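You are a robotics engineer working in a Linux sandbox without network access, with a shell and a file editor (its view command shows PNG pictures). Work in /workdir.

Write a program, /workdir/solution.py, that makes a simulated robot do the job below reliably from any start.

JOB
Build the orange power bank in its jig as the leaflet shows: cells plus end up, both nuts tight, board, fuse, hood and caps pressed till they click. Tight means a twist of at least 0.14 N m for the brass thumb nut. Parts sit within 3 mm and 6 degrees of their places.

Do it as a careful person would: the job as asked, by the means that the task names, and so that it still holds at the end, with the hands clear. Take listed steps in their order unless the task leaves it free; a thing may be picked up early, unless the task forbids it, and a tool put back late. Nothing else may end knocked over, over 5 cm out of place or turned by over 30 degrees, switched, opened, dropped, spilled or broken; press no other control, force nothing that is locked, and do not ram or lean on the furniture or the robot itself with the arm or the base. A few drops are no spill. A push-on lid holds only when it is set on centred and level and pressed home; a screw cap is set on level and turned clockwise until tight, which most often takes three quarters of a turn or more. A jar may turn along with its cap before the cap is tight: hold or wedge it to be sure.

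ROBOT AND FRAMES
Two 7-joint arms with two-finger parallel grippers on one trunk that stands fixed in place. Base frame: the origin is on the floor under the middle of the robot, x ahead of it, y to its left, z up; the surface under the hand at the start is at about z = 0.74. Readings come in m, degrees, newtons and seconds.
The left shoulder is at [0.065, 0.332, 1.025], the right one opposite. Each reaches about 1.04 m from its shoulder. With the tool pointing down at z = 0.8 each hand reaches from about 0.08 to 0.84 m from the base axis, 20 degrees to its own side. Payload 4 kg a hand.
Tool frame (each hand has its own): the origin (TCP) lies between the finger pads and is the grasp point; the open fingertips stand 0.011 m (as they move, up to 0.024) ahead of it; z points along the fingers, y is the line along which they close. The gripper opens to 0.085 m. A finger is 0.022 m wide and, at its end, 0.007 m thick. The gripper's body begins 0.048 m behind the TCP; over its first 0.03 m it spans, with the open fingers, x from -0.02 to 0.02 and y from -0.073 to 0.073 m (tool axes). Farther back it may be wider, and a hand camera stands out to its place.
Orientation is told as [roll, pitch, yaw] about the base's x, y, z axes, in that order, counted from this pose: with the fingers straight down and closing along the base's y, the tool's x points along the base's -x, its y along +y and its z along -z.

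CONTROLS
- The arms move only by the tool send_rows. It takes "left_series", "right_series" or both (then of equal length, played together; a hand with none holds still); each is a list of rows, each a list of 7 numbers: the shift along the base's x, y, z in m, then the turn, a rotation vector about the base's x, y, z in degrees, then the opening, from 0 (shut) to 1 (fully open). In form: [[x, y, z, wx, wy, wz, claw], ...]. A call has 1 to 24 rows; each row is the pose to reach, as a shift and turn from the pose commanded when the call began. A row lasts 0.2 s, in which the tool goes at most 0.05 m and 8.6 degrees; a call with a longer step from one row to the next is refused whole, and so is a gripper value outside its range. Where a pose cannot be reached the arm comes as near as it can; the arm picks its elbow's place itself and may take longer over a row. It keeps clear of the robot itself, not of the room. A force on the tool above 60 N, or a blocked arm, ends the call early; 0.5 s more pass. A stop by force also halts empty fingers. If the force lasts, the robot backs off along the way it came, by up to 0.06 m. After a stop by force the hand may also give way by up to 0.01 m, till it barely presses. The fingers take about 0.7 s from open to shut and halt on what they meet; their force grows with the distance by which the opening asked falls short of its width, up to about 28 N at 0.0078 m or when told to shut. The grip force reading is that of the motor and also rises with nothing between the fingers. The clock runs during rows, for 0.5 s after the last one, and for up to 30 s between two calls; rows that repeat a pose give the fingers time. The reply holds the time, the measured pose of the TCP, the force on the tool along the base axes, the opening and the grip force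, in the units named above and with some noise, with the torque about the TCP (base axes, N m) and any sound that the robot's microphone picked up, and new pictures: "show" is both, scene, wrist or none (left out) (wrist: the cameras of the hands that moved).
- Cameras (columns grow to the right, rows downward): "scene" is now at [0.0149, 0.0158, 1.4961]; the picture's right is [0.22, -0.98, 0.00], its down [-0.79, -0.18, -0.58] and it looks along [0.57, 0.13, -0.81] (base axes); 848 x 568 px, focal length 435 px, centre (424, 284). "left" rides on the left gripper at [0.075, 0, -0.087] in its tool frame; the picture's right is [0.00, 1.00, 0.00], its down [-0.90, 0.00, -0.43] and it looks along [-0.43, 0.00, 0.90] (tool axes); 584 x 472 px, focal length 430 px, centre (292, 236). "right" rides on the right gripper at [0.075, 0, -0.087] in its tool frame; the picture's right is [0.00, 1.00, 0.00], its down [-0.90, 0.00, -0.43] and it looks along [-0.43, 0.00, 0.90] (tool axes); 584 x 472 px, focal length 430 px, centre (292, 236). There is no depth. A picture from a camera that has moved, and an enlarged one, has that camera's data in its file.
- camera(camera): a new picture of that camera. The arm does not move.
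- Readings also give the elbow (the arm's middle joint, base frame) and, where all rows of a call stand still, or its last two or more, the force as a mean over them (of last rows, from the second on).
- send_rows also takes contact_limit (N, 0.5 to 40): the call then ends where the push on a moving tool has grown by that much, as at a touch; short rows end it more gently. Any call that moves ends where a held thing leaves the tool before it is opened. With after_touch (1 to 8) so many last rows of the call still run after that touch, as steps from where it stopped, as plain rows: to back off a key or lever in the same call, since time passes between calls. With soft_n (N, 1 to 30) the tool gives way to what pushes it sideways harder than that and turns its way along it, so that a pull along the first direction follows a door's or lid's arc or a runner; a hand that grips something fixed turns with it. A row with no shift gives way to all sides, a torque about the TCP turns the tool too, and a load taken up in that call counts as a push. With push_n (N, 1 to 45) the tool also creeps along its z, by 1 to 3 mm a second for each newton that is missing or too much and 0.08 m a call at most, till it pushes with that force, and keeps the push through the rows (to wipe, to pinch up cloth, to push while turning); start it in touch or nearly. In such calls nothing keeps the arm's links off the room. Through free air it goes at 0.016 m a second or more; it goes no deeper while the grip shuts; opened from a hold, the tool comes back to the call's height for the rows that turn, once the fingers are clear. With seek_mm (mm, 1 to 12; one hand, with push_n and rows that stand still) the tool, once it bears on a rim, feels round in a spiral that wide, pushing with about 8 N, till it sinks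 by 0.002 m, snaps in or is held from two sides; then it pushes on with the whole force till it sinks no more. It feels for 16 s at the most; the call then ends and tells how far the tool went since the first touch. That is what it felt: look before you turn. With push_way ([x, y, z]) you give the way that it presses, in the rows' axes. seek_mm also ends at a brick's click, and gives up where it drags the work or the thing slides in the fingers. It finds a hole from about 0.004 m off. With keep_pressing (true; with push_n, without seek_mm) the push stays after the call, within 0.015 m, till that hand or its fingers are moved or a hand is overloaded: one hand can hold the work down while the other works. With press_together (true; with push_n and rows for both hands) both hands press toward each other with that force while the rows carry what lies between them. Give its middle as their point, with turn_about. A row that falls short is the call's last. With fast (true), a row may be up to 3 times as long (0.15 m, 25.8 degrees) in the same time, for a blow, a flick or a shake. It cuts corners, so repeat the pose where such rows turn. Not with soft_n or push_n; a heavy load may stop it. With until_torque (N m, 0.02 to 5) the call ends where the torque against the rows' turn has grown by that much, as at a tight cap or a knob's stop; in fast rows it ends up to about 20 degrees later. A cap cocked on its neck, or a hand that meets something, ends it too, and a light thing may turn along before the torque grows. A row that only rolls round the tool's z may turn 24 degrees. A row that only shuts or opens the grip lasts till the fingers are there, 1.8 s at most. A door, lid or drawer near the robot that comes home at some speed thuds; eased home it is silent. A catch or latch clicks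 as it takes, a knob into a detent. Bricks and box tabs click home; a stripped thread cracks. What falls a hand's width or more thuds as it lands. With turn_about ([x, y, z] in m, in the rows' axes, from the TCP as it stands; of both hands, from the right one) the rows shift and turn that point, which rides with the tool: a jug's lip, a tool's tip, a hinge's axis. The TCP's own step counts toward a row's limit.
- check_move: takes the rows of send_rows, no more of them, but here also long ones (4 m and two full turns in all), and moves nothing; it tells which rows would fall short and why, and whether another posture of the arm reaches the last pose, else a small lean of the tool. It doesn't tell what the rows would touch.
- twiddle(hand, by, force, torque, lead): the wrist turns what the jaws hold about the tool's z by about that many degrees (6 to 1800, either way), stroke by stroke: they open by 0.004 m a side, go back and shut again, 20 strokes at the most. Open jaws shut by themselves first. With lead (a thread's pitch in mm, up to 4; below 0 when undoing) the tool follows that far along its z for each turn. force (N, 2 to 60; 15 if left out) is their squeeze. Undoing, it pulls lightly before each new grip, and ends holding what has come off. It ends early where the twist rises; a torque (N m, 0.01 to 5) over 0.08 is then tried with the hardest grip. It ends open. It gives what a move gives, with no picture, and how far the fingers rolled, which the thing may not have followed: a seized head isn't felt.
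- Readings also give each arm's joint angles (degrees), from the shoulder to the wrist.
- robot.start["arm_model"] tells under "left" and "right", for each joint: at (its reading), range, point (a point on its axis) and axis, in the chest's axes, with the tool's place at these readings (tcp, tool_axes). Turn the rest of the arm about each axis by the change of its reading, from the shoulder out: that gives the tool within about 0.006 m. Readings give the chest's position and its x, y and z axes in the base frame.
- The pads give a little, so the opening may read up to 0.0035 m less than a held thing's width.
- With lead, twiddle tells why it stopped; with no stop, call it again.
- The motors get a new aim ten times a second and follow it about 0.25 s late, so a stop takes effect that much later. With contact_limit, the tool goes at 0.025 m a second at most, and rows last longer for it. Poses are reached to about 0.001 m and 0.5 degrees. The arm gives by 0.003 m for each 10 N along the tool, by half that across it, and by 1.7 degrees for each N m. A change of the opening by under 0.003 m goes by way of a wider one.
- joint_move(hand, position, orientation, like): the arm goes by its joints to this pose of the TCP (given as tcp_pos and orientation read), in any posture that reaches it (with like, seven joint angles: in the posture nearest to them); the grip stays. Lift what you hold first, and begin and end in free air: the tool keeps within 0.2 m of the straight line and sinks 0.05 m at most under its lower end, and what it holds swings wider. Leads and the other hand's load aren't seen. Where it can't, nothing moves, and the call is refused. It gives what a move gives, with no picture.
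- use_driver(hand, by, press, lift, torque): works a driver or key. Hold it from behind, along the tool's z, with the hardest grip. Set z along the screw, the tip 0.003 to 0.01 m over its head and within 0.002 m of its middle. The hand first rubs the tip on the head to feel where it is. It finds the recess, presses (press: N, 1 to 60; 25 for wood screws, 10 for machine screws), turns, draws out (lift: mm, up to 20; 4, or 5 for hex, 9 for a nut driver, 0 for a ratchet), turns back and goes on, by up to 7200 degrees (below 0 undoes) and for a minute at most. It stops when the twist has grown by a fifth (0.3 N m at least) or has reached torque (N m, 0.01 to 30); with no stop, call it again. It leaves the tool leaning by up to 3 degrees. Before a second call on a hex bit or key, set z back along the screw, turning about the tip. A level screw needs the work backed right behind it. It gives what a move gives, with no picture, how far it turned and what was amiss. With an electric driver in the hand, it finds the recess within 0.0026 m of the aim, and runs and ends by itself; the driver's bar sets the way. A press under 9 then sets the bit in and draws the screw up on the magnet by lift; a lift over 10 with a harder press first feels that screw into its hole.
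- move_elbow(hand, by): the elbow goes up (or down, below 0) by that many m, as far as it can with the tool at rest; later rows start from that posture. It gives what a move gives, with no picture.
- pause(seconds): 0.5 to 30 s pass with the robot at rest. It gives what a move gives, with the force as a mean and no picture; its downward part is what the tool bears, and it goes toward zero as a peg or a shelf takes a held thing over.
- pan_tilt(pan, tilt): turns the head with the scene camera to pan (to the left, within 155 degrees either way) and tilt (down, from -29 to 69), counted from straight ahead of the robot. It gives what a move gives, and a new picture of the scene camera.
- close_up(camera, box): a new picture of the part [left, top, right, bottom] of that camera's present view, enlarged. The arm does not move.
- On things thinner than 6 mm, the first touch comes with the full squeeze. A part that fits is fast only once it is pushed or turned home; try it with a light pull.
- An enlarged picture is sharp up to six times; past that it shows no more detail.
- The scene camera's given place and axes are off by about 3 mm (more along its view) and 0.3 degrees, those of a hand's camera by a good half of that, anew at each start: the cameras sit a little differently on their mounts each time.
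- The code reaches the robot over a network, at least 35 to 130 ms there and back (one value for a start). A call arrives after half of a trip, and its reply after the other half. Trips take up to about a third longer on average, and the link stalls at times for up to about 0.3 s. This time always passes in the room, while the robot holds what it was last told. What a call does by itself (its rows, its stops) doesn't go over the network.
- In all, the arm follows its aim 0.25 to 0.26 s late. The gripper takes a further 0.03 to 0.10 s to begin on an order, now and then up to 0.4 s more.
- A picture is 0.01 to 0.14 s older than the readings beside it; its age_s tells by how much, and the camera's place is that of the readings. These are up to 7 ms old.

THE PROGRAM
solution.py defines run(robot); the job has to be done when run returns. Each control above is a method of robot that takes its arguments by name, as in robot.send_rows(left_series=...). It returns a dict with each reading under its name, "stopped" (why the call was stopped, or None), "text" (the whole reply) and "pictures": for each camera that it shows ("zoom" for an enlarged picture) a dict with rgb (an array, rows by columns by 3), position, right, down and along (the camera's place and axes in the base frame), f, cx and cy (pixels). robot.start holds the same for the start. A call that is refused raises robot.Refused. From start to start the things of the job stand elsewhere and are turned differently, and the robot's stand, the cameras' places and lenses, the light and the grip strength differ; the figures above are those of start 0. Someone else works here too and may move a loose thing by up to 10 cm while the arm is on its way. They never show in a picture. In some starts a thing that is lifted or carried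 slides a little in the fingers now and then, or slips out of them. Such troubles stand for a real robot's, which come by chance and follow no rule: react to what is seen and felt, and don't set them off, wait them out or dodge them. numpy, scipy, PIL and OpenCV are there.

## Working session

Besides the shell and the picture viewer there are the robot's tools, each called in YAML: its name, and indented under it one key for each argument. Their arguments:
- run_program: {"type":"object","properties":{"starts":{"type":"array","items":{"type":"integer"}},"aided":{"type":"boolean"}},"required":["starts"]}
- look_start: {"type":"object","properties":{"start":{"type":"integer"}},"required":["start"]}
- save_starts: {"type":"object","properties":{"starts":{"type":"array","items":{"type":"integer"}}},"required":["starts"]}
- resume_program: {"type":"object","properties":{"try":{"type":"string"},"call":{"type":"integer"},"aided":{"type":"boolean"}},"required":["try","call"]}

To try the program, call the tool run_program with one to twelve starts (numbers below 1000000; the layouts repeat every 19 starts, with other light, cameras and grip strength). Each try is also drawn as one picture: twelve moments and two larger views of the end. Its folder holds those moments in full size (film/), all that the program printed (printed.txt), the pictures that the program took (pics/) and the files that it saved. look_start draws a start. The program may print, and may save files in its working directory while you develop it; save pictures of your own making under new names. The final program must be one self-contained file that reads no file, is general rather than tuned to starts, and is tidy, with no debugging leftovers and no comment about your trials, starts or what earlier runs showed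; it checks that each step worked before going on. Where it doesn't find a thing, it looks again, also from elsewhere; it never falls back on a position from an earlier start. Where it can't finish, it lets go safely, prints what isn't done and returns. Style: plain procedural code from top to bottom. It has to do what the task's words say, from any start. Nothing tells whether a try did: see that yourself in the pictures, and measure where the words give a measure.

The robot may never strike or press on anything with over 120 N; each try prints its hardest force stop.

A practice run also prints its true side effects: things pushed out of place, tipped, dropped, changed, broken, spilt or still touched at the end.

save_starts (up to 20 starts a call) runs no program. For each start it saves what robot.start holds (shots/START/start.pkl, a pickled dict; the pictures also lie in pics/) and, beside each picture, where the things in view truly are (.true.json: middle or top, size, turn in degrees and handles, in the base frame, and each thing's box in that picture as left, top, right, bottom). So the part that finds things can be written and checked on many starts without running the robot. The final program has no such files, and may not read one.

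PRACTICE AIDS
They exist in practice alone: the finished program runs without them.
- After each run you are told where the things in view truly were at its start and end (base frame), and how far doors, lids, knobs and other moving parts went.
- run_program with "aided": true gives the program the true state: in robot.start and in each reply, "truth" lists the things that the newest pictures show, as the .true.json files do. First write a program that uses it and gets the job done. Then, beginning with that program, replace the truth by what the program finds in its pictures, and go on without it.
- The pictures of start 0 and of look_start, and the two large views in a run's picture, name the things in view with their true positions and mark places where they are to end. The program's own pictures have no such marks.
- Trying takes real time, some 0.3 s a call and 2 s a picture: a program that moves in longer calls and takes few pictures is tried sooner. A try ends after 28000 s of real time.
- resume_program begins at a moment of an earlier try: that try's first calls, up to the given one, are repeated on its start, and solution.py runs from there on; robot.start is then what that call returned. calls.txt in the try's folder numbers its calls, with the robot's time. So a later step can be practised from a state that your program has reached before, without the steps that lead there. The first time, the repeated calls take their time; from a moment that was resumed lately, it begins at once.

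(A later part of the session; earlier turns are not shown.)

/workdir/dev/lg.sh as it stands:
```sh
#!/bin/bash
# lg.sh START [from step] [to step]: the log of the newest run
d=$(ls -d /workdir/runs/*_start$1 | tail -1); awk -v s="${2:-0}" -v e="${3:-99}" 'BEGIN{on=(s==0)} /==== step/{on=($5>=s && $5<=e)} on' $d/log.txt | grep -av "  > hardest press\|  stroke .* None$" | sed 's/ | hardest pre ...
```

run_program:
  starts: [19,21,22,24,26,27,29,30,32,34]
  aided: true

```text
start 19: the program ran to its end; ended at 1896 s after 1040 calls; force stops 0; side effects: none; picture: runs/038_start19/film.png
truly, at the start (base frame, m): teal cell middle [0.686, 0.39, 0.775], turned -130.0 degrees; teal cell middle [0.686, 0.35, 0.775], turned -93.0 degrees; teal cell middle [0.686, 0.31, 0.775], turned -56.0 degrees; teal cell middle [0.686, 0.27, 0.775], turned -19.0 degrees; teal cell middle [0.63, 0.439, 0.772], turned 158.0 degrees; teal cell middle [0.644, 0.35, 0.775], turned 55.0 degrees; teal cell middle [0.644, 0.31, 0.775], turned 92.0 degrees; teal cell middle [0.644, 0.27, 0.775], turned 129.0 degrees; white cell spacer middle [0.451, -0.019, 0.746], turned -84.0 degrees; red contact plate middle [0.399, 0.218, 0.748], turned -175.0 degrees; brass thumb nut middle [0.738, 0.125, 0.745], turned 82.0 degrees; brass thumb nut middle [0.642, -0.118, 0.745], turned -170.0 degrees; blue control board middle [0.564, 0.338, 0.757], turned -79.0 degrees; yellow fuse middle [0.477, -0.097, 0.743], turned -20.0 degrees; orange hood middle [0.682, -0.002, 0.771], turned -86.0 degrees; black dust cap middle [0.539, 0.001, 0.746], turned -174.0 degrees
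truly, at the end (base frame, m): teal cell middle [0.686, 0.39, 0.775], turned -130.0 degrees; teal cell middle [0.686, 0.35, 0.775], turned -93.0 degrees; teal cell middle [0.686, 0.31, 0.775], turned -56.0 degrees; teal cell middle [0.686, 0.27, 0.775], turned -19.0 degrees; teal cell middle [0.396, 0.251, 0.772], turned -78.0 degrees; teal cell middle [0.644, 0.35, 0.775], turned 55.0 degrees; teal cell middle [0.644, 0.31, 0.775], turned 92.0 degrees; teal cell middle [0.644, 0.27, 0.775], turned 129.0 degrees; white cell spacer middle [0.456, -0.005, 0.746], turned 75.0 degrees; red contact plate middle [0.376, 0.144, 0.748], turned 5.0 degrees; brass thumb nut middle [0.738, 0.125, 0.745], turned 82.0 degrees; brass thumb nut middle [0.642, -0.118, 0.745], turned -170.0 degrees; blue control board middle [0.33, 0.008, 0.748], turned 177.0 degrees; yellow fuse middle [0.402, -0.125, 0.743], turned 149.0 degrees; orange hood middle [0.297, -0.126, 0.771], turned 60.0 degrees; blue button cap middle [0.654, 0.14, 0.746], turned -61.0 degrees
[208s] Trouble: SCRIPTED drop of the board.
[327s] Trouble: SCRIPTED drop of the plate.
[459s] Trouble: SCRIPTED drop of the hood.
[703s] Trouble: SCRIPTED drop of the black cap.
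[850s] Trouble: the left arm was stopped: stopped in row 6 (left hand): the arm was blocked (forearm on something outside); the commanded pose is now the measured one.
[951s] Trouble: SCRIPTED drop of the spacer.
[1140s] Trouble: the fuse slipped out of the right hand.
[1369s] Trouble: SCRIPTED drop of the fuse.
[1522s] Trouble: the fingers did not get hold of the blue cap.
[1576s] Trouble: the fingers did not get hold of the blue cap.
[1629s] Trouble: the fingers did not get hold of the blue cap.
[1683s] Trouble: the fingers did not get hold of the blue cap.
[1736s] Trouble: the fingers did not get hold of the blue cap.
[1791s] Trouble: the fingers did not get hold of the blue cap.
[1842s] Trouble: the fingers did not get hold of the blue cap.
[1891s] Trouble: the fingers did not get hold of the blue cap.
[1896s] Not done: blue cap, nut.

start 21: the program ran to its end; ended at 1469 s after 765 calls; force stops 0; side effects: none; picture: runs/038_start21/film.png
truly, at the start (base frame, m): teal cell middle [0.736, 0.44, 0.775], turned -130.0 degrees; teal cell middle [0.736, 0.4, 0.775], turned -93.0 degrees; teal cell middle [0.736, 0.36, 0.775], turned -56.0 degrees; teal cell middle [0.736, 0.32, 0.775], turned -19.0 degrees; teal cell middle [0.694, 0.44, 0.775], turned 18.0 degrees; teal cell middle [0.694, 0.4, 0.775], turned 55.0 degrees; teal cell middle [0.694, 0.36, 0.775], turned 92.0 degrees; teal cell middle [0.694, 0.32, 0.775], turned 129.0 degrees; white cell spacer middle [0.516, -0.027, 0.746], turned -86.0 degrees; red contact plate middle [0.46, 0.144, 0.748], turned 66.0 degrees; brass thumb nut middle [0.728, 0.211, 0.745], turned -127.0 degrees; brass thumb nut middle [0.653, 0.266, 0.745], turned -68.0 degrees; blue control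 board middle [0.493, 0.317, 0.748], turned -97.0 degrees; yellow fuse middle [0.507, -0.137, 0.743], turned 49.0 degrees; orange hood middle [0.725, 0.05, 0.771], turned 94.0 degrees; blue button cap middle [0.689, 0.161, 0.746], turned 140.0 degrees
truly, at the end (base frame, m): teal cell middle [0.736, 0.44, 0.775], turned -130.0 degrees; teal cell middle [0.736, 0.4, 0.775], turned -93.0 degrees; teal cell middle [0.736, 0.36, 0.775], turned -56.0 degrees; teal cell middle [0.736, 0.32, 0.775], turned -19.0 degrees; teal cell middle [0.694, 0.44, 0.775], turned 18.0 degrees; teal cell middle [0.694, 0.4, 0.775], turned 55.0 degrees; teal cell middle [0.694, 0.36, 0.775], turned 92.0 degrees; teal cell middle [0.694, 0.32, 0.775], turned 129.0 degrees; white cell spacer middle [0.516, -0.027, 0.746], turned -86.0 degrees; red contact plate middle [0.425, 0.161, 0.748], turned 1.0 degrees; brass thumb nut middle [0.458, 0.08, 0.745], turned 172.0 degrees; brass thumb nut middle [0.653, 0.266, 0.745], turned -68.0 degrees; blue control board middle [0.391, 0.006, 0.748], turned 86.0 degrees; yellow fuse middle [0.507, -0.137, 0.743], turned 49.0 degrees; orange hood middle [0.778, 0.101, 0.771], turned 89.0 degrees; blue button cap middle [0.463, 0.245, 0.746], turned -119.0 degrees
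[253s] Trouble: SCRIPTED drop of the board.
[376s] Trouble: SCRIPTED drop of the plate.
[509s] Trouble: SCRIPTED drop of the hood.
[725s] Trouble: the fingers did not get hold of the blue cap.
[836s] Trouble: the fingers did not get hold of the blue cap.
[948s] Trouble: the fingers did not get hold of the blue cap.
[1058s] Trouble: the fingers did not get hold of the blue cap.
[1174s] Trouble: the fingers did not get hold of the blue cap.
[1284s] Trouble: the fingers did not get hold of the blue cap.
[1455s] Trouble: there is no room to grip the hood.
[1469s] Not done: hood, black cap, cell, spacer, fuse, blue cap, nut.

start 22: the program ran to its end; ended at 951 s after 504 calls; force stops 0; side effects: none; picture: runs/038_start22/film.png
truly, at the start (base frame, m): teal cell middle [0.686, 0.39, 0.775], turned -130.0 degrees; teal cell middle [0.686, 0.35, 0.775], turned -93.0 degrees; teal cell middle [0.686, 0.31, 0.775], turned -56.0 degrees; teal cell middle [0.686, 0.27, 0.775], turned -19.0 degrees; teal cell middle [0.644, 0.39, 0.775], turned 18.0 degrees; teal cell middle [0.644, 0.35, 0.775], turned 55.0 degrees; teal cell middle [0.644, 0.31, 0.775], turned 92.0 degrees; teal cell middle [0.644, 0.27, 0.775], turned 129.0 degrees; white cell spacer middle [0.427, -0.062, 0.746], turned -92.0 degrees; red contact plate middle [0.358, 0.198, 0.748], turned 41.0 degrees; brass thumb nut middle [0.654, 0.166, 0.745], turned 124.0 degrees; brass thumb nut middle [0.502, -0.06, 0.745], turned 178.0 degrees; blue control board middle [0.578, 0.344, 0.757], turned -95.0 degrees; yellow fuse middle [0.667, -0.103, 0.743], turned 174.0 degrees; orange hood middle [0.671, -0.027, 0.771], turned 165.0 degrees; blue button cap middle [0.623, 0.071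, 0.746], turned 136.0 degrees
truly, at the end (base frame, m): teal cell middle [0.686, 0.39, 0.775], turned -130.0 degrees; teal cell middle [0.686, 0.35, 0.775], turned -93.0 degrees; teal cell middle [0.686, 0.31, 0.775], turned -56.0 degrees; teal cell middle [0.686, 0.27, 0.775], turned -19.0 degrees; teal cell middle [0.644, 0.39, 0.775], turned 18.0 degrees; teal cell middle [0.644, 0.35, 0.775], turned 55.0 degrees; teal cell middle [0.644, 0.31, 0.775], turned 92.0 degrees; teal cell middle [0.644, 0.27, 0.775], turned 129.0 degrees; white cell spacer middle [0.427, -0.062, 0.746], turned -92.0 degrees; red contact plate middle [0.378, 0.192, 0.748], turned 104.0 degrees; brass thumb nut middle [0.427, 0.066, 0.745], turned 124.0 degrees; brass thumb nut middle [0.502, -0.06, 0.745], turned 178.0 degrees; blue control board middle [0.327, 0.045, 0.748], turned 40.0 degrees; yellow fuse middle [0.667, -0.103, 0.743], turned 174.0 degrees; orange hood middle [0.299, -0.095, 0.771], turned -120.0 degrees; blue button cap middle [0.623, 0.071, 0.746], turned 136.0 degrees
[200s] Trouble: SCRIPTED drop of the board.
[316s] Trouble: SCRIPTED drop of the plate.
[431s] Trouble: SCRIPTED drop of the hood.
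[645s] Trouble: SCRIPTED drop of the black cap.
[764s] Trouble: there is no room to grip the black cap.
[792s] Trouble: there is no room to grip the black cap.
[821s] Trouble: there is no room to grip the black cap.
[848s] Trouble: there is no room to grip the black cap.
[876s] Trouble: there is no room to grip the black cap.
[910s] Trouble: there is no room to grip the black cap.
[938s] Trouble: there is no room to grip the black cap.
[950s] Not done: black cap, cell, spacer, fuse, blue cap, nut.

start 24: the program ran to its end; ended at 1146 s after 586 calls; force stops 0; side effects: bank cell4 is still touched; pressed on wallx+ with the arm or base; picture: runs/038_start24/film.png
truly, at the start (base frame, m): teal cell middle [0.736, 0.39, 0.775], turned -130.0 degrees; teal cell middle [0.736, 0.35, 0.775], turned -93.0 degrees; teal cell middle [0.736, 0.31, 0.775], turned -56.0 degrees; teal cell middle [0.736, 0.27, 0.775], turned -19.0 degrees; teal cell middle [0.694, 0.39, 0.775], turned 18.0 degrees; teal cell middle [0.694, 0.35, 0.775], turned 55.0 degrees; teal cell middle [0.694, 0.31, 0.775], turned 92.0 degrees; teal cell middle [0.694, 0.27, 0.775], turned 129.0 degrees; white cell spacer middle [0.457, 0.045, 0.746], turned -55.0 degrees; red contact plate middle [0.432, 0.308, 0.748], turned -75.0 degrees; brass thumb nut middle [0.585, 0.01, 0.745], turned 64.0 degrees; brass thumb nut middle [0.728, 0.155, 0.745], turned -56.0 degrees; blue control board middle [0.627, 0.309, 0.756], turned -83.0 degrees; yellow fuse middle [0.541, -0.148, 0.743], turned 51.0 degrees; orange hood middle [0.686, -0.021, 0.771], turned -90.0 degrees; blue button cap middle [0.683, 0.107, 0.746], turned -39.0 degrees
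truly, at the end (base frame, m): teal cell middle [0.736, 0.39, 0.775], turned -130.0 degrees; teal cell middle [0.736, 0.35, 0.775], turned -93.0 degrees; teal cell middle [0.736, 0.31, 0.775], turned -56.0 degrees; teal cell middle [0.712, 0.221, 1.173], turned -96.0 degrees; teal cell middle [0.694, 0.39, 0.775], turned 18.0 degrees; teal cell middle [0.694, 0.35, 0.775], turned 55.0 degrees; teal cell middle [0.694, 0.31, 0.775], turned 92.0 degrees; teal cell middle [0.694, 0.27, 0.775], turned 129.0 degrees; white cell spacer middle [0.457, 0.045, 0.746], turned -55.0 degrees; red contact plate middle [0.38, 0.208, 0.748], turned 107.0 degrees; brass thumb nut middle [0.585, 0.01, 0.745], turned 64.0 degrees; brass thumb nut middle [0.728, 0.155, 0.745], turned -56.0 degrees; blue control board middle [0.372, -0.039, 0.748], turned 60.0 degrees; yellow fuse middle [0.541, -0.148, 0.743], turned 51.0 degrees; orange hood middle [0.44, -0.127, 0.771], turned -150.0 degrees; blue button cap middle [0.683, 0.107, 0.746], turned -39.0 degrees
[197s] Trouble: SCRIPTED drop of the board.
[484s] Trouble: SCRIPTED drop of the plate.
[609s] Trouble: SCRIPTED drop of the hood.
[964s] Trouble: SCRIPTED drop of the black cap.
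[1129s] Trouble: the left arm was stopped: stopped in row 9 (left hand): the arm was blocked (upper arm on something outside); the commanded pose is now the measured one.
[1133s] Trouble: the left arm was stopped: stopped (left hand): the arm was blocked (upper arm on something outside); the commanded pose is now the measured one.
[1136s] Trouble: the left arm was stopped: stopped (left hand): the arm was blocked (upper arm on something outside); the commanded pose is now the measured one.
[1138s] Trouble: the left arm was stopped: stopped (left hand): the arm was blocked (upper arm on something outside); the commanded pose is now the measured one.
[1140s] Trouble: the left arm was stopped: stopped (left hand): the arm was blocked (upper arm on something outside); the commanded pose is now the measured one.
[1141s] Trouble: the left arm was stopped: stopped (left hand): the arm was blocked (upper arm on something outside); the commanded pose is now the measured one.
[1143s] Trouble: the left arm was stopped: stopped (left hand): the arm was blocked (upper arm on something outside); the commanded pose is now the measured one.
[1144s] Trouble: the left arm was stopped: stopped (left hand): the arm was blocked (upper arm on something outside); the commanded pose is now the measured one.
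[1145s] Trouble: the left arm was stopped: stopped (left hand): the arm was blocked (upper arm on something outside); the commanded pose is now the measured one.
[1146s] Trouble: the left arm was stopped: stopped (left hand): the arm was blocked (upper arm on something outside); the commanded pose is now the measured one.
[1146s] Not done: cell, spacer, fuse, blue cap, nut.

start 26: the program ran to its end; ended at 1538 s after 834 calls; force stops 0; side effects: none; picture: runs/038_start26/film.png
truly, at the start (base frame, m): teal cell middle [0.736, 0.49, 0.775], turned -130.0 degrees; teal cell middle [0.736, 0.45, 0.775], turned -93.0 degrees; teal cell middle [0.736, 0.41, 0.775], turned -56.0 degrees; teal cell middle [0.736, 0.37, 0.775], turned -19.0 degrees; teal cell middle [0.595, 0.533, 0.772], turned 61.0 degrees; teal cell middle [0.694, 0.45, 0.775], turned 55.0 degrees; teal cell middle [0.694, 0.41, 0.775], turned 92.0 degrees; teal cell middle [0.694, 0.37, 0.775], turned 129.0 degrees; white cell spacer middle [0.433, 0.165, 0.746], turned -62.0 degrees; red contact plate middle [0.407, 0.374, 0.748], turned -7.0 degrees; brass thumb nut middle [0.685, 0.288, 0.745], turned 65.0 degrees; brass thumb nut middle [0.666, 0.162, 0.745], turned 140.0 degrees; blue control board middle [0.629, 0.426, 0.757], turned -87.0 degrees; yellow fuse middle [0.646, 0.237, 0.743], turned -74.0 degrees; orange hood middle [0.743, 0.151, 0.771], turned -78.0 degrees; blue button cap middle [0.609, -0.071, 0.754], turned 18.0 degrees
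truly, at the end (base frame, m): teal cell middle [0.736, 0.49, 0.775], turned -130.0 degrees; teal cell middle [0.736, 0.45, 0.775], turned -93.0 degrees; teal cell middle [0.736, 0.41, 0.775], turned -56.0 degrees; teal cell middle [0.736, 0.37, 0.775], turned -19.0 degrees; teal cell middle [0.595, 0.533, 0.772], turned 61.0 degrees; teal cell middle [0.694, 0.45, 0.775], turned 55.0 degrees; teal cell middle [0.694, 0.41, 0.775], turned 92.0 degrees; teal cell middle [0.694, 0.37, 0.775], turned 129.0 degrees; white cell spacer middle [0.433, 0.165, 0.746], turned -62.0 degrees; red contact plate middle [0.372, 0.332, 0.748], turned 39.0 degrees; brass thumb nut middle [0.685, 0.288, 0.745], turned 65.0 degrees; brass thumb nut middle [0.666, 0.162, 0.745], turned 140.0 degrees; blue control board middle [0.475, 0.015, 0.748], turned -92.0 degrees; orange hood middle [0.349, 0.025, 0.771], turned 60.0 degrees; blue button cap middle [0.609, -0.071, 0.754], turned 18.0 degrees; black dust cap middle [0.41, 0.035, 0.749], turned 106.0 degrees
[207s] Trouble: SCRIPTED drop of the board.
[316s] Trouble: SCRIPTED drop of the plate.
[426s] Trouble: SCRIPTED drop of the hood.
[736s] Trouble: SCRIPTED drop of the black cap.
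[1055s] Trouble: the black cap could not be gripped for fitting.
[1262s] Trouble: the fingers did not get hold of the black cap.
[1406s] Trouble: the black cap slipped out of the right hand.
[1451s] Trouble: there is no room to grip the black cap.
[1482s] Trouble: there is no room to grip the black cap.
[1508s] Trouble: there is no room to grip the black cap.
[1530s] Trouble: there is no room to grip the black cap.
[1538s] Not done: black cap, cell, spacer, fuse, blue cap, nut.

start 27: the program ran to its end; ended at 2509 s after 1316 calls; force stops 0; side effects: none; picture: runs/038_start27/film.png
truly, at the start (base frame, m): teal cell middle [0.686, 0.39, 0.775], turned -130.0 degrees; teal cell middle [0.686, 0.35, 0.775], turned -93.0 degrees; teal cell middle [0.686, 0.31, 0.775], turned -56.0 degrees; teal cell middle [0.686, 0.27, 0.775], turned -19.0 degrees; teal cell middle [0.644, 0.39, 0.775], turned 18.0 degrees; teal cell middle [0.644, 0.35, 0.775], turned 55.0 degrees; teal cell middle [0.644, 0.31, 0.775], turned 92.0 degrees; teal cell middle [0.644, 0.27, 0.775], turned 129.0 degrees; white cell spacer middle [0.442, -0.059, 0.746], turned -67.0 degrees; red contact plate middle [0.398, 0.164, 0.748], turned -102.0 degrees; brass thumb nut middle [0.589, -0.139, 0.745], turned 175.0 degrees; brass thumb nut middle [0.638, -0.152, 0.745], turned -67.0 degrees; blue control board middle [0.551, 0.392, 0.754], turned -90.0 degrees; yellow fuse middle [0.527, -0.018, 0.743], turned -59.0 degrees; orange hood middle [0.675, -0.046, 0.771], turned 165.0 degrees; blue button cap middle [0.572, 0.056, 0.747], turned 5.0 degrees
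truly, at the end (base frame, m): teal cell middle [0.686, 0.39, 0.775], turned -130.0 degrees; teal cell middle [0.301, 0.256, 0.749], turned -94.0 degrees; teal cell middle [0.686, 0.31, 0.775], turned -56.0 degrees; teal cell middle [0.444, 0.126, 0.772], turned 101.0 degrees; teal cell middle [0.644, 0.39, 0.775], turned 18.0 degrees; teal cell middle [0.644, 0.35, 0.775], turned 55.0 degrees; teal cell middle [0.644, 0.309, 0.775], turned 93.0 degrees; teal cell middle [0.644, 0.27, 0.775], turned 123.0 degrees; white cell spacer middle [0.462, -0.094, 0.746], turned 50.0 degrees; red contact plate middle [0.374, 0.168, 0.748], turned 77.0 degrees; brass thumb nut middle [0.589, -0.139, 0.745], turned 175.0 degrees; brass thumb nut middle [0.638, -0.152, 0.745], turned -67.0 degrees; blue control board middle [0.313, 0.028, 0.748], turned -150.0 degrees; yellow fuse middle [0.402, 0.0, 0.743], turned 150.0 degrees; orange hood middle [0.316, -0.126, 0.771], turned 60.0 degrees; blue button cap middle [0.47, 0.02, 0.747], turned 180.0 degrees
[215s] Trouble: SCRIPTED drop of the board.
[335s] Trouble: SCRIPTED drop of the plate.
[451s] Trouble: SCRIPTED drop of the hood.
[685s] Trouble: SCRIPTED drop of the black cap.
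[764s] Trouble: the black cap slipped out of the left hand.
[973s] Trouble: SCRIPTED drop of the cell.
[1115s] Trouble: the right arm finds no way.
[1215s] Trouble: SCRIPTED drop of the spacer.
[1379s] Trouble: SCRIPTED drop of the fuse.
[1808s] Trouble: the blue cap could not be gripped for fitting.
[2126s] Trouble: the blue cap could not be gripped for fitting.
[2451s] Trouble: the blue cap could not be gripped for fitting.
[2509s] Cut short.

start 29: the program ran to its end; ended at 1962 s after 989 calls; force stops 0; side effects: none; picture: runs/038_start29/film.png
truly, at the start (base frame, m): teal cell middle [0.686, 0.39, 0.775], turned -130.0 degrees; teal cell middle [0.686, 0.35, 0.775], turned -93.0 degrees; teal cell middle [0.686, 0.31, 0.775], turned -56.0 degrees; teal cell middle [0.686, 0.27, 0.775], turned -19.0 degrees; teal cell middle [0.569, 0.434, 0.772], turned 110.0 degrees; teal cell middle [0.644, 0.35, 0.775], turned 55.0 degrees; teal cell middle [0.644, 0.31, 0.775], turned 92.0 degrees; teal cell middle [0.644, 0.27, 0.775], turned 129.0 degrees; white cell spacer middle [0.409, 0.085, 0.746], turned -55.0 degrees; red contact plate middle [0.411, 0.313, 0.748], turned 99.0 degrees; brass thumb nut middle [0.719, 0.219, 0.745], turned 29.0 degrees; brass thumb nut middle [0.742, -0.107, 0.745], turned -157.0 degrees; blue control board middle [0.572, 0.325, 0.757], turned -89.0 degrees; yellow fuse middle [0.63, 0.178, 0.743], turned 33.0 degrees; orange hood middle [0.694, 0.032, 0.771], turned -123.0 degrees; blue button cap middle [0.497, 0.019, 0.746], turned 154.0 degrees
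truly, at the end (base frame, m): teal cell middle [0.686, 0.39, 0.775], turned -130.0 degrees; teal cell middle [0.686, 0.35, 0.775], turned -93.0 degrees; teal cell middle [0.686, 0.31, 0.775], turned -56.0 degrees; teal cell middle [0.686, 0.27, 0.775], turned -19.0 degrees; teal cell middle [0.3, 0.154, 0.772], turned -114.0 degrees; teal cell middle [0.644, 0.35, 0.775], turned 55.0 degrees; teal cell middle [0.644, 0.31, 0.775], turned 92.0 degrees; teal cell middle [0.644, 0.27, 0.775], turned 125.0 degrees; white cell spacer middle [0.4, 0.129, 0.746], turned 58.0 degrees; red contact plate middle [0.32, 0.241, 0.748], turned 180.0 degrees; brass thumb nut middle [0.719, 0.219, 0.745], turned 29.0 degrees; brass thumb nut middle [0.742, -0.107, 0.745], turned -157.0 degrees; blue control board middle [0.343, -0.025, 0.748], turned 47.0 degrees; yellow fuse middle [0.428, 0.019, 0.743], turned 150.0 degrees; orange hood middle [0.354, -0.208, 0.771], turned -122.0 degrees; blue button cap middle [0.478, -0.093, 0.747], turned -97.0 degrees
[207s] Trouble: SCRIPTED drop of the board.
[345s] Trouble: SCRIPTED drop of the plate.
[635s] Trouble: SCRIPTED drop of the hood.
[858s] Trouble: SCRIPTED drop of the black cap.
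[1020s] Trouble: SCRIPTED drop of the cell.
[1202s] Trouble: SCRIPTED drop of the spacer.
[1402s] Trouble: SCRIPTED drop of the fuse.
[1574s] Trouble: the fingers did not get hold of the blue cap.
[1627s] Trouble: the fingers did not get hold of the blue cap.
[1682s] Trouble: the fingers did not get hold of the blue cap.
[1735s] Trouble: the fingers did not get hold of the blue cap.
[1792s] Trouble: the fingers did not get hold of the blue cap.
[1844s] Trouble: the fingers did not get hold of the blue cap.
[1896s] Trouble: the fingers did not get hold of the blue cap.
[1958s] Trouble: SCRIPTED drop of the blue cap.
[1962s] Not done: blue cap, nut.

start 30: the program ran to its end; ended at 1836 s after 945 calls; force stops 0; side effects: none; picture: runs/038_start30/film.png
truly, at the start (base frame, m): teal cell middle [0.686, 0.39, 0.775], turned -130.0 degrees; teal cell middle [0.686, 0.35, 0.775], turned -93.0 degrees; teal cell middle [0.686, 0.31, 0.775], turned -56.0 degrees; teal cell middle [0.686, 0.27, 0.775], turned -19.0 degrees; teal cell middle [0.644, 0.39, 0.775], turned 18.0 degrees; teal cell middle [0.644, 0.35, 0.775], turned 55.0 degrees; teal cell middle [0.644, 0.31, 0.775], turned 92.0 degrees; teal cell middle [0.644, 0.27, 0.775], turned 129.0 degrees; white cell spacer middle [0.5, -0.035, 0.746], turned -88.0 degrees; red contact plate middle [0.464, 0.383, 0.754], turned -18.0 degrees; brass thumb nut middle [0.696, 0.075, 0.745], turned 167.0 degrees; brass thumb nut middle [0.604, 0.103, 0.745], turned -110.0 degrees; blue control board middle [0.585, 0.338, 0.757], turned -84.0 degrees; yellow fuse middle [0.462, -0.063, 0.743], turned -109.0 degrees; orange hood middle [0.702, -0.09, 0.771], turned -103.0 degrees; blue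 button cap middle [0.653, 0.025, 0.746], turned 27.0 degrees
truly, at the end (base frame, m): teal cell middle [0.686, 0.39, 0.775], turned -130.0 degrees; teal cell middle [0.595, 0.169, 0.749], turned 2.0 degrees; teal cell middle [0.686, 0.31, 0.775], turned -56.0 degrees; teal cell middle [0.686, 0.27, 0.775], turned -19.0 degrees; teal cell middle [0.644, 0.39, 0.775], turned 18.0 degrees; teal cell middle [0.644, 0.35, 0.775], turned 55.0 degrees; teal cell middle [0.644, 0.31, 0.775], turned 92.0 degrees; teal cell middle [0.644, 0.27, 0.775], turned 129.0 degrees; white cell spacer middle [0.5, -0.035, 0.746], turned -88.0 degrees; red contact plate middle [0.348, 0.166, 0.748], turned 0.0 degrees; brass thumb nut middle [0.696, 0.075, 0.745], turned 167.0 degrees; brass thumb nut middle [0.412, -0.111, 0.745], turned -111.0 degrees; blue control board middle [0.362, -0.046, 0.748], turned -120.0 degrees; yellow fuse middle [0.462, -0.063, 0.743], turned -109.0 degrees; orange hood middle [0.297, 0.055, 0.771], turned 63.0 degrees; blue button cap middle [0.653, 0.025, 0.746], turned 27.0 degrees
[210s] Trouble: SCRIPTED drop of the board.
[424s] Trouble: SCRIPTED drop of the plate.
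[603s] Trouble: SCRIPTED drop of the hood.
[757s] Trouble: the fingers did not get hold of the black cap.
[883s] Trouble: SCRIPTED drop of the black cap.
[1043s] Trouble: the left hand could not take the black cap.
[1114s] Trouble: the fingers did not get hold of the black cap.
[1233s] Trouble: the fingers did not get hold of the black cap.
[1379s] Trouble: the fingers did not get hold of the black cap.
[1546s] Trouble: SCRIPTED drop of the cell.
[1664s] Trouble: there is no room to grip the cell.
[1687s] Trouble: there is no room to grip the cell.
[1716s] Trouble: there is no room to grip the cell.
[1746s] Trouble: there is no room to grip the cell.
[1772s] Trouble: there is no room to grip the cell.
[1800s] Trouble: there is no room to grip the cell.
[1826s] Trouble: there is no room to grip the cell.
[1836s] Not done: cell, spacer, fuse, blue cap, nut.

start 32: the program ran to its end; ended at 2426 s after 1383 calls; force stops 0; side effects: none; picture: runs/038_start32/film.png
truly, at the start (base frame, m): teal cell middle [0.686, 0.39, 0.775], turned -130.0 degrees; teal cell middle [0.686, 0.35, 0.775], turned -93.0 degrees; teal cell middle [0.686, 0.31, 0.775], turned -56.0 degrees; teal cell middle [0.686, 0.27, 0.775], turned -19.0 degrees; teal cell middle [0.644, 0.39, 0.775], turned 18.0 degrees; teal cell middle [0.644, 0.35, 0.775], turned 55.0 degrees; teal cell middle [0.644, 0.31, 0.775], turned 92.0 degrees; teal cell middle [0.644, 0.27, 0.775], turned 129.0 degrees; white cell spacer middle [0.505, -0.045, 0.746], turned -76.0 degrees; red contact plate middle [0.388, 0.199, 0.748], turned 77.0 degrees; brass thumb nut middle [0.741, 0.254, 0.745], turned 168.0 degrees; brass thumb nut middle [0.632, 0.229, 0.745], turned -113.0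 degrees; blue control board middle [0.582, 0.389, 0.755], turned -94.0 degrees; yellow fuse middle [0.509, -0.007, 0.751], turned -7.0 degrees; orange hood middle [0.685, 0.094, 0.771], turned -12.0 degrees; blue button cap middle [0.654, 0.189, 0.746], turned 75.0 degrees
truly, at the end (base frame, m): 
[208s] Trouble: SCRIPTED drop of the board.
[374s] Trouble: SCRIPTED drop of the plate.
[504s] Trouble: SCRIPTED drop of the hood.
[738s] Trouble: SCRIPTED drop of the black cap.
[952s] Trouble: SCRIPTED drop of the cell.
[1110s] Trouble: SCRIPTED drop of the spacer.
[1562s] Trouble: the spacer could not be gripped for fitting.
[1996s] Trouble: the spacer could not be gripped for fitting.
[2142s] Trouble: the fingers did not get hold of the black cap.
[2212s] Trouble: the fingers did not get hold of the black cap.
[2282s] Trouble: the fingers did not get hold of the black cap.
[2355s] Trouble: the fingers did not get hold of the black cap.
[2422s] Trouble: the fingers did not get hold of the black cap.
[2426s] Not done: spacer, fuse, blue cap, nut.

start 34: the program ran to its end; ended at 2508 s after 1390 calls; force stops 0; side effects: none; picture: runs/038_start34/film.png
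truly, at the start (base frame, m): teal cell middle [0.686, 0.39, 0.775], turned -130.0 degrees; teal cell middle [0.686, 0.35, 0.775], turned -93.0 degrees; teal cell middle [0.686, 0.31, 0.775], turned -56.0 degrees; teal cell middle [0.686, 0.27, 0.775], turned -19.0 degrees; teal cell middle [0.644, 0.39, 0.775], turned 18.0 degrees; teal cell middle [0.644, 0.35, 0.775], turned 55.0 degrees; teal cell middle [0.644, 0.31, 0.775], turned 92.0 degrees; teal cell middle [0.644, 0.27, 0.775], turned 129.0 degrees; white cell spacer middle [0.426, 0.064, 0.746], turned -99.0 degrees; red contact plate middle [0.309, 0.194, 0.748], turned -91.0 degrees; brass thumb nut middle [0.661, 0.107, 0.745], turned -155.0 degrees; brass thumb nut middle [0.727, 0.054, 0.745], turned -6.0 degrees; blue control board middle [0.573, 0.378, 0.756], turned -74.0 degrees; yellow fuse middle [0.631, 0.176, 0.743], turned -143.0 degrees; orange hood middle [0.669, -0.087, 0.771], turned 85.0 degrees; blue button cap middle [0.515, 0.021, 0.746], turned 125.0 degrees
truly, at the end (base frame, m): teal cell middle [0.686, 0.39, 0.775], turned -130.0 degrees; teal cell middle [0.686, 0.35, 0.775], turned -93.0 degrees; teal cell middle [0.686, 0.31, 0.775], turned -56.0 degrees; teal cell middle [0.686, 0.27, 0.775], turned -19.0 degrees; teal cell middle [0.644, 0.39, 0.775], turned 18.0 degrees; teal cell middle [0.644, 0.35, 0.775], turned 55.0 degrees; teal cell middle [0.644, 0.31, 0.775], turned 92.0 degrees; teal cell middle [0.644, 0.27, 0.775], turned 129.0 degrees; white cell spacer middle [0.444, -0.029, 0.746], turned -98.0 degrees; red contact plate middle [0.369, -0.109, 0.748], turned -26.0 degrees; brass thumb nut middle [0.659, 0.107, 0.745], turned -156.0 degrees; brass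 thumb nut middle [0.729, 0.054, 0.745], turned -6.0 degrees; blue control board middle [0.298, 0.029, 0.748], turned 55.0 degrees; orange hood middle [0.311, 0.203, 0.771], turned 90.0 degrees; blue button cap middle [0.515, 0.021, 0.746], turned 125.0 degrees; black dust cap middle [0.391, 0.082, 0.749], turned 51.0 degrees
[213s] Trouble: SCRIPTED drop of the board.
[333s] Trouble: SCRIPTED drop of the plate.
[459s] Trouble: SCRIPTED drop of the hood.
[665s] Trouble: SCRIPTED drop of the black cap.
[747s] Trouble: the fingers did not get hold of the black cap.
[1327s] Trouble: the black cap could not be gripped for fitting.
[1672s] Trouble: the black cap could not be gripped for fitting.
[2008s] Trouble: the black cap could not be gripped for fitting.
[2364s] Trouble: the black cap could not be gripped for fitting.
[2508s] Cut short.
```

```bash
cd /workdir; W=170 dev/lg.sh 19 7 7 | head -16; W=170 dev/lg.sh 27 7 7 | head -24; W=170 dev/lg.sh 29 7 7 | head -10; grep -a -A12 'SCRIPTED drop of the hood' runs/038_start21/log.txt | cut -c1-170;  grep -a -A9 'pick left blue cap' runs/038_start21/log.txt | cut -c1-170 | head -8
```

```text
1490 #773 ==== step 7 blue cap cpu 166
1502 #782   inspect v56 blue cap 0.81 [ 14.9 114.2   4.9] yaw 88.6 tilt 0.4
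1502 #782 plan blue cap direct 0.2 None
1502 #782 pick left blue cap cost 0.2 lean 0 open 17
1514 #787   hover v57 blue cap 0.76 [ 14.8 114.2   5.7] yaw 88.6 tilt 0.0
1521 #793   short [-0.  -0.9 -1. ] 17.5
1522 #794 !! Trouble: the fingers did not get hold of the blue cap.
1522 #794 ==== step 7 blue cap cpu 173
1542 #804 stock v58 blue cap [ 15 114   6] 0.62; nut [273 102   5] 0.46; nut [ 31 199   5] 0.24; black cap [ 7 61  4] 0.49 missing {}
1555 #813   inspect v59 blue cap 0.81 [ 15.8 114.7   4.9] yaw 90.1 tilt 0.7
1555 #813 plan blue cap direct 0.3 None
1555 #813 pick left blue cap cost 0.3 lean 0 open 17
1566 #818   hover v60 blue cap 0.74 [ 15.8 114.7   5.7] yaw 90.7 tilt 0.0
1576 #827   short [-0.5 -0.7 -0.4] 16.8
1576 #828 !! Trouble: the fingers did not get hold of the blue cap.
1576 #828 ==== step 7 blue cap cpu 182
1499 #786 ==== step 7 blue cap cpu 180
1512 #796   inspect v59 blue cap 0.54 [99.4 32.5  7. ] yaw 97.5 tilt 89.8
1512 #796 plan blue cap direct inf None
1512 #796 pick right blue cap cost 0.5 lean 10 open 24
1530 #802   hover v60 blue cap 0.69 [99.4 32.4  7. ] yaw -178.7 tilt 90.0
1536 #807   got [-1.2 -0.7  1. ] 13.4
1569 #823   inspect v61 blue cap 0.57 [134.7 -70.8   7.3] yaw -53.3 tilt 92.5
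1569 #823 plan blue cap direct inf None
1569 #823 pick right blue cap cost 0.2 lean 0 open 24
1588 #829   hover v62 blue cap 0.68 [134.8 -70.8   7.1] yaw -0.4 tilt 90.0
1596 #837   got [ 0.6 -0.7  0.2] 13.8
1623 #853   inspect v63 blue cap 0.55 [135.6 -73.9   7.4] yaw 55.9 tilt 91.2
1623 #853 plan blue cap direct inf None
1623 #853 pick left blue cap cost 0.2 lean 0 open 24
1637 #858   hover v64 blue cap 0.68 [135.6 -74.    7.1] yaw -18.9 tilt 90.0
1644 #863   got [0.3 0.1 0.1] 13.6
1665 #878   inspect v65 blue cap 0.54 [135.4 -71.    6.5] yaw -146.5 tilt 89.9
1665 #878 plan blue cap direct inf None
1665 #878 pick left blue cap cost 0.2 lean 0 open 24
1679 #883   hover v66 blue cap 0.68 [135.5 -71.    7. ] yaw 118.9 tilt 90.0
1687 #891   got [-0.8  0.4 -0.1] 13.3
1713 #906   inspect v67 blue cap 0.51 [137.6 -68.9   7.3] yaw -175.0 tilt 90.0
1713 #906 plan blue cap direct inf None
1713 #906 pick right blue cap cost 0.2 lean 0 open 24
1545 #748 ==== step 7 blue cap cpu 180
1557 #758   inspect v56 blue cap 0.75 [135.8 -42.7   4.3] yaw 92.7 tilt 1.3
1557 #758 plan blue cap direct 0.2 None
1557 #758 pick left blue cap cost 0.2 lean 0 open 17
1566 #762   hover v57 blue cap 0.77 [136.1 -42.6   5.7] yaw 93.4 tilt 0.0
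1573 #768   short [-0.1 -0.2  0. ] 17.6
1574 #769 !! Trouble: the fingers did not get hold of the blue cap.
1574 #769 ==== step 7 blue cap cpu 185
1593 #779 stock v58 black cap [118  -1   5] 0.61; blue cap [136 -43   6] 0.53; nut [-65 178   6] 0.47; nut [263 203   5] 0.30 missing {}
1608 #788   inspect v59 blue cap 0.78 [135.6 -42.6   4.4] yaw 93.0 tilt 1.4
509 #264 !! Trouble: SCRIPTED drop of the hood.
509 #264 ==== step 2 hood cpu 69
530 #274 stock v17 spacer [232 -75   5] 0.55; blue cap [44 99  5] 0.53; black cap [95 26  5] 0.51; fuse [342 -83   3] 0.48; nut [-61  62   4] 0.43; nut [ -6 137   5] 0.41
543 #282   inspect v18 hood 0.52 [103.5 188.7  30.5] yaw 178.9 tilt 0.5
578 #299   allround v19 hood 0.60 [103.7 188.6  30.8] yaw 178.8 tilt 179.6
578 #299 plan hood direct inf None
602 #307   inspect v20 nut 0.58 [ -6.5 137.7   4.8] yaw 93.2 tilt 1.4
602 #307 pick left nut cost 0.5 lean 10 open 30
612 #312   hover v21 nut 0.70 [ -6.4 137.7   5. ] yaw 91.0 tilt 0.0
618 #317   got [-0.6  1.7  0.2] 20.1
645 #335   inspect v22 hood 0.59 [103.7 188.6  30.9] yaw -1.2 tilt 179.5
678 #353   allround v23 hood 0.62 [103.6 188.8  30.6] yaw -1.2 tilt 179.4
678 #353 plan hood direct inf None
706 #362 pick left blue cap cost 0.1 lean 0 open 17
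715 #366   hover v25 blue cap 0.75 [ 44.1 100.6   5.7] yaw 89.2 tilt 0.0
724 #374   short [-0.3 -0.6 -0.7] 17.1
725 #375 !! Trouble: the fingers did not get hold of the blue cap.
725 #375 ==== step 2 hood cpu 118
743 #387 stock v26 spacer [232 -75   5] 0.55; blue cap [ 44 101   6] 0.53; black cap [95 26  5] 0.51; fuse [342 -83   3] 0.48; nut [-61  62   4] 0.43; black cap [196 -86 
757 #397   inspect v27 hood 0.60 [103.5 188.8  30.9] yaw -1.2 tilt 179.5
790 #415   allround v28 hood 0.59 [103.6 188.4  31. ] yaw 178.8 tilt 179.6
```

```bash
cd /workdir; diff runs/034_start49/solution.py solution.py | grep -v '^[0-9]' | grep -n -i 'pinch\|pad\|finger\|cap' | cut -c1-190; grep -a 'pick left blue' runs/034_*/log.txt | cut -c1-100
```

```text
1:<     "black cap": make_shape([(rect(19, 12, r=3), 0, 8, "dark"), (rect(11.6, 4.4), -4, 0, "dark")], step=1),
3:>     "black cap": make_shape([(rect(19, 12, r=3.3), 0, 7.4, "dark"), (rect(11.6, 3.2), -4, 0, "dark")], step=1),
6:> USUAL_TILT = {"fuse": (60, 120), "black cap": (0, 120), "hood": (0, 180), "plate": (0, 180)}
64:<     "black cap": [Pinch((0, 0, 4), (13, 12, 8)), Pinch((0, 0, 4), (6, 19, 8), LENGTHWISE),
65:<                   Pinch((0, 0, -2), (4.4, 11.6, 4), LENGTHWISE)],
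67:>     "black cap": [Pinch((0, 0, 3.7), (12.5, 12, 7.4)), Pinch((0, 0, 3.7), (5.5, 19, 7.4), LENGTHWISE),
68:>                   Pinch((0, 0, -2), (3.2, 11.6, 4), LENGTHWISE)],
69:>                                                      Pinch((x, 0, 3.5), (24, 46, 9), cover=0.75),
70:>                                                      Pinch((x, 0, 3.5), (20, 40, 9), cover=0.75),
73:>     for _ in range(3 if kind == "black cap" else 2):
80:< CLICKS = {"board": (0, 11, 6.5), "fuse": (0, 0, 11.5), "hood": (0, 12, 63), "black cap": (0, 0, 8), "blue cap": (0, 0, 7.5)}
82:> CLICKS = {"board": (0, 11, 6.5), "fuse": (0, 0, 11.5), "hood": (0, 12, 63), "black cap": (0, 0, 7.4), "blue cap": (0, 0, 7.5)}
118:> DRILL=["board","plate","hood","black cap","cell","spacer","fuse","blue cap","nut"]
runs/034_start50/log.txt:1328 #870 pick left blue cap cost 0.3 lean 0 open 24
runs/034_start51/log.txt:1564 #1039 pick left blue cap cost 0.4 lean 0 open 24
runs/034_start52/log.txt:1668 #1045 pick left blue cap cost 0.3 lean 0 open 24
runs/034_start53/log.txt:2046 #1305 pick left blue cap cost 0.2 lean 0 open 24
runs/034_start54/log.txt:1700 #1107 pick left blue cap cost 0.2 lean 0 open 24
runs/034_start55/log.txt:1424 #972 pick left blue cap cost 1.8 lean 10 open 24
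runs/034_start56/log.txt:1382 #895 pick left blue cap cost 0.5 lean 0 open 24
runs/034_start58/log.txt:1349 #914 pick left blue cap cost 0.4 lean 0 open 24
```

```bash
cd /workdir; f(){ grep -a -A$3 "SCRIPTED drop of the $2" runs/038_start$1/log.txt | grep -av '====\|stock\|  > \|elbow' | cut -d' ' -f3- | cut -c1-120; echo; }; f 22 'black cap' 14; f 26 'black cap' 60; f 34 'black cap' 32
```

```text
!! Trouble: SCRIPTED drop of the black cap.
  inspect v25 black cap 0.63 [-37.7  58.9   6. ] yaw 106.5 tilt 89.9
plan black cap direct inf None
  inspect v26 nut 0.55 [-11.7 114.1   4.9] yaw 88.4 tilt 1.5
pick left nut cost 0.1 lean 0 open 30
  hover v27 nut 0.73 [-11.6 114.1   5. ] yaw 89.0 tilt 0.0
  got [-0.5 -1.1 -0.1] 20.3
  inspect v28 black cap 0.66 [-37.9  58.9   5.9] yaw 105.7 tilt 91.7
plan black cap direct inf None
!! Trouble: there is no room to grip the black cap.
  inspect v29 black cap 0.64 [-38.   58.9   6. ] yaw 106.9 tilt 89.6
plan black cap direct inf None

!! Trouble: SCRIPTED drop of the black cap.
  inspect v28 black cap 0.69 [ 143.9 -165.     6.1] yaw 17.8 tilt 89.1
plan black cap direct inf None
pick left black cap cost 1.8 lean 20 open 29
  hover v29 black cap 0.52 [ 143.9 -165.     6.1] yaw 17.4 tilt 90.0
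  got [ 0.8 -0.5  0.6] 18.9
  inspect v30 black cap 0.75 [  14.4 -106.8    6.1] yaw 18.4 tilt 88.8
plan black cap direct inf None
pick left black cap cost 1.0 lean 0 open 29
  hover v31 black cap 0.79 [  14.4 -106.8    6. ] yaw 18.0 tilt 90.0
  got [ 0.  -0.2 -0.4] 18.5
  inspect v32 black cap 0.76 [  15.5 -104.7    6.5] yaw 48.0 tilt 89.9
plan black cap direct inf None
pick left black cap cost 0.9 lean 0 open 29
  hover v33 black cap 0.80 [  15.4 -104.7    6.2] yaw 47.7 tilt 90.0
  got [-0.1  0.9 -0.1] 18.9
  inspect v34 black cap 0.72 [  12.4 -103.1    6.3] yaw 77.6 tilt 90.5
plan black cap direct inf None
pick left black cap cost 0.8 lean 0 open 29
  hover v35 black cap 0.80 [  12.4 -103.1    6.1] yaw 77.5 tilt 90.0
  got [0.3 0.5 1.6] 18.8
  inspect v36 black cap 0.75 [  14.3 -103.9    6.4] yaw 107.2 tilt 90.3
plan black cap direct inf None
pick left black cap cost 0.7 lean 0 open 29
  hover v37 black cap 0.77 [  14.2 -103.9    6.1] yaw 107.2 tilt 90.0
  got [-0.5 -0.7 -0. ] 18.6
  inspect v38 black cap 0.74 [  15.5 -104.     6.3] yaw 77.7 tilt 88.4
plan black cap direct inf None
pick left black cap cost 0.8 lean 0 open 29
  hover v39 black cap 0.77 [  15.5 -104.     6.1] yaw 77.6 tilt 90.0
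  got [-0.5  0.1 -0.7] 19.0
!! Trouble: the black cap could not be gripped for fitting.
  inspect v40 black cap 0.75 [  14.6 -106.1    6.2] yaw 47.0 tilt 91.9
plan black cap direct inf None
pick left black cap cost 0.7 lean 0 open 29
  hover v41 black cap 0.73 [  14.5 -106.1    6.1] yaw 46.9 tilt 90.0
  got [0.2 0.7 0.2] 19.1
  inspect v42 black cap 0.77 [  12.1 -106.     6.3] yaw -12.9 tilt 91.5
plan black cap direct inf None
pick left black cap cost 0.8 lean 0 open 29
  hover v43 black cap 0.71 [  12.1 -106.     6.2] yaw -12.8 tilt 90.0
  got [0.2 0.1 0.9] 18.5
  inspect v44 black cap 0.77 [  13.7 -105.5    6. ] yaw -42.2 tilt 89.3
plan black cap direct inf None
pick left black cap cost 0.9 lean 0 open 29
  hover v45 black cap 0.79 [  13.7 -105.5    6. ] yaw -42.4 tilt 90.0
  got [-0.4 -0.   0.1] 18.9
  inspect v46 black cap 0.75 [  14.  -105.2    6.2] yaw -72.7 tilt 88.6
plan black cap direct inf handover 5.7
pick right black cap cost 1.9 lean 10 open 22
  hover v47 black cap 0.75 [  14.1 -105.2    6. ] yaw -72.8 tilt 90.0
  short [ 1.3 -0.3  0.3] 22.0
!! Trouble: the fingers did not get hold of the black cap.
  inspect v49 black cap 0.71 [-148.6 -147.8    6.2] yaw 117.7 tilt 179.7
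plan black cap direct inf None
pick left black cap cost 0.7 lean 0 open 22

!! Trouble: SCRIPTED drop of the black cap.
  inspect v25 black cap 0.72 [153.7 131.4   6.2] yaw -92.9 tilt 89.7
plan black cap direct 9.4 handover 5.5
pick right black cap cost 1.4 lean 10 open 22
  hover v26 black cap 0.78 [153.7 131.3   6. ] yaw -93.0 tilt 90.0
  short [-0.5 -0.7  0.7] 22.2
!! Trouble: the fingers did not get hold of the black cap.
  inspect v28 black cap 0.48 [ 126.9 -109.5   12.5] yaw 176.0 tilt 86.1
plan black cap direct inf None
  inspect v29 spacer 0.52 [  90.8 -113.7    5.3] yaw -8.4 tilt 0.1
pick left spacer cost 0.2 lean 0 open 59
  hover v30 spacer 0.97 [  90.7 -113.7    5.5] yaw -8.4 tilt 0.0
  got [ 0.5  0.1 -0.7] 48.8
  inspect v31 black cap 0.00 [ 123.8 -109.4   14.8] yaw -96.7 tilt 90.7
  inspect v33 black cap 0.65 [  76.6 -123.    11.9] yaw 177.0 tilt 86.9
plan black cap direct inf None
  inspect v34 spacer 0.67 [  40.4 -127.6    5.6] yaw -8.5 tilt 0.1
pick left spacer cost 0.2 lean 0 open 59
  hover v35 spacer 0.98 [  40.3 -127.6    5.5] yaw -8.6 tilt 0.0
  got [-0.3  0.2  0.5] 48.8
  inspect v36 black cap 0.00 [  76.6 -123.    11.9] yaw 90.0 tilt 0.0
  inspect v38 black cap 0.55 [ 209.8 -103.4   11.9] yaw 176.3 tilt 85.4
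plan black cap direct inf None
  inspect v39 spacer 0.57 [ 173.7 -108.6    5.3] yaw -8.5 tilt 0.1
pick right spacer cost 0.3 lean 0 open 59
  hover v40 spacer 0.94 [ 173.8 -108.5    5.5] yaw -8.4 tilt 0.0
  got [-0.1 -0.   0.1] 48.9
```

```bash
cd /workdir; for r in runs/038_*; do grep -a -A7 'pick right black cap' $r/log.txt | grep -a 'pick right\|hover\|got\|short\|held\|!!' | cut -d' ' -f3- | cut -c1-110 | sed "s/^/${r: -2} /"; done | head -70
```

```text
24 pick right black cap cost 0.9 lean 10 open 22
24   hover v36 black cap 0.80 [ 93.6 -73.8   5.7] yaw -158.3 tilt 180.0
24   got [ 0.  -0.3  0.1] 11.5
24   held v37 black cap 0.70 [ 0.4 -0.1 -0.4][-0.   0.5  0.1] [ 133.7 -149.8  240.8] yaw 90.0 tilt 85.3
24   held v38 black cap 0.59 [ 0.1  0.  -0.2][-0.1  1.1  0. ] [  85.6 -140.2  222.6] yaw 0.2 tilt 0.9
24 !! recovered black cap
26 pick right black cap cost 1.9 lean 10 open 22
26   hover v47 black cap 0.75 [  14.1 -105.2    6. ] yaw -72.8 tilt 90.0
26   short [ 1.3 -0.3  0.3] 22.0
26 !! Trouble: the fingers did not get hold of the black cap.
26 pick right black cap cost 0.9 lean 10 open 22
26   hover v52 black cap 0.82 [155.8 -60.6   6. ] yaw -92.1 tilt 180.0
26   got [ 0.1 -0.9  0.2] 11.7
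26   > heard: thud | stopped (right hand): the held thing left the tool; the commanded pose is now the measured o
26 !! Trouble: the black cap slipped out of the right hand.
27 pick right black cap cost 1.1 lean 0 open 22
27   hover v31 black cap 0.72 [  85.9 -110.     6.2] yaw -117.2 tilt 90.0
27   got [-0.5  0.2 -0.3] 12.2
27   held v32 black cap 0.80 [ 1.  -0.  -1.5][ 0.1 -0.4 -0. ] [ 132.8 -100.3  240.9] yaw -114.9 tilt 65.6
27   held v33 black cap 0.73 [-0.1 -0.2  0.2][-0.1  2.4  0. ] [ 84.9 -90.  224.2] yaw -90.0 tilt 2.4
27 !! recovered black cap
30 pick right black cap cost 0.9 lean 0 open 29
30   hover v25 black cap 0.74 [354.2  19.3   6.1] yaw 141.8 tilt 90.0
30   short [ 0.   0.3 -0.4] 29.1
30 !! Trouble: the fingers did not get hold of the black cap.
30 pick right black cap cost 1.0 lean 0 open 22
30   hover v28 black cap 0.78 [285.5  88.1   6. ] yaw 156.3 tilt 90.0
30   got [-0.   0.1  0.1] 11.8
30   held v29 black cap 0.78 [-0.5  0.  -0.6][-0.1 -1.1 -0.3] [ 134.  -100.6  241.9] yaw -89.7 tilt 44.0
30 !! Trouble: SCRIPTED drop of the black cap.
30 pick right black cap cost 1.3 lean 0 open 24
30   hover v32 black cap 0.64 [164.    9.2   6. ] yaw -28.7 tilt 90.0
30   got [-0.2 -0.4 -0.3] 18.9
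30 pick right black cap cost 1.1 lean 0 open 22
30   hover v34 black cap 0.76 [ 117.7 -124.     6.2] yaw -28.2 tilt 90.0
30   got [ 0.2 -1.   0.1] 11.9
30   held v35 black cap 0.65 [-0.3  0.1 -0.4][-0.2 -0.9 -0.3] [ 134.5 -100.8  241.8] yaw -64.6 tilt 24.3
30 !! Trouble: the left hand could not take the black cap.
30 pick right black cap cost 1.0 lean 0 open 22
30   hover v37 black cap 0.78 [ 119.6 -122.1    6.4] yaw 37.2 tilt 90.0
30   short [-0.2  1.5 -0.7] 22.2
30 !! Trouble: the fingers did not get hold of the black cap.
30 pick right black cap cost 2.8 lean 10 open 17
30   hover v42 black cap 0.71 [ 104.2 -145.5    6.1] yaw -118.7 tilt 90.0
30   short [-0.3  0.4  0.3] 16.7
30 !! Trouble: the fingers did not get hold of the black cap.
30 pick right black cap cost 0.8 lean 0 open 29
30   hover v45 black cap 0.80 [  76.5 -161.1    6.1] yaw 157.1 tilt 90.0
30   got [ 1.2 -0.8 -0. ] 18.9
30 pick right black cap cost 1.1 lean 0 open 22
30   hover v47 black cap 0.80 [  60.6 -103.     6.3] yaw 127.5 tilt 90.0
30   short [-0.7  0.4  0.8] 22.0
30 !! Trouble: the fingers did not get hold of the black cap.
30 pick right black cap cost 2.5 lean 0 open 22
30   hover v50 black cap 0.78 [ 128.7 -122.4    6.1] yaw 24.1 tilt 90.0
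30   got [0.9 0.9 0.3] 11.9
30   held v51 black cap 0.68 [ 0.4  0.2 -1.3][ 0.4  0.3 -0.3] [ 134.9 -100.8  241.7] yaw -90.2 tilt 45.3
30   held v52 black cap 0.54 [ 0.3  0.3 -0.2][-0.4  0.9  0.3] [ 84.4 -90.1 223.6] yaw -90.5 tilt 1.0
30 !! recovered black cap
32 pick right black cap cost 1.0 lean 0 open 22
32   hover v29 black cap 0.58 [ 191.2 -124.3    6. ] yaw 75.7 tilt 90.0
32   got [-0.1  0.2  0.1] 11.9
32   held v30 black cap 0.76 [ 0.5  0.2 -1.4][ 0.4  1.4 -0.3] [ 134.7 -100.6  241.5] yaw -90.0 tilt 46.3
32   held v31 black cap 0.64 [ 0.8  0.2 -1.1][-0.5  2.8  0.2] [ 82.8 -90.  224.1] yaw -90.4 tilt 2.9
32 !! recovered black cap
32 pick right black cap cost 0.2 lean 0 open 22
32   hover v50 black cap 0.75 [164.3 -65.2   5.9] yaw 148.0 tilt 180.0
32   got [-0.1  0.1  0.2] 12.1
32   hover v53 black cap 0.76 [163.5 -67.4   5.9] yaw 118.0 tilt 180.0
32 pick right black cap cost 0.2 lean 0 open 22
```

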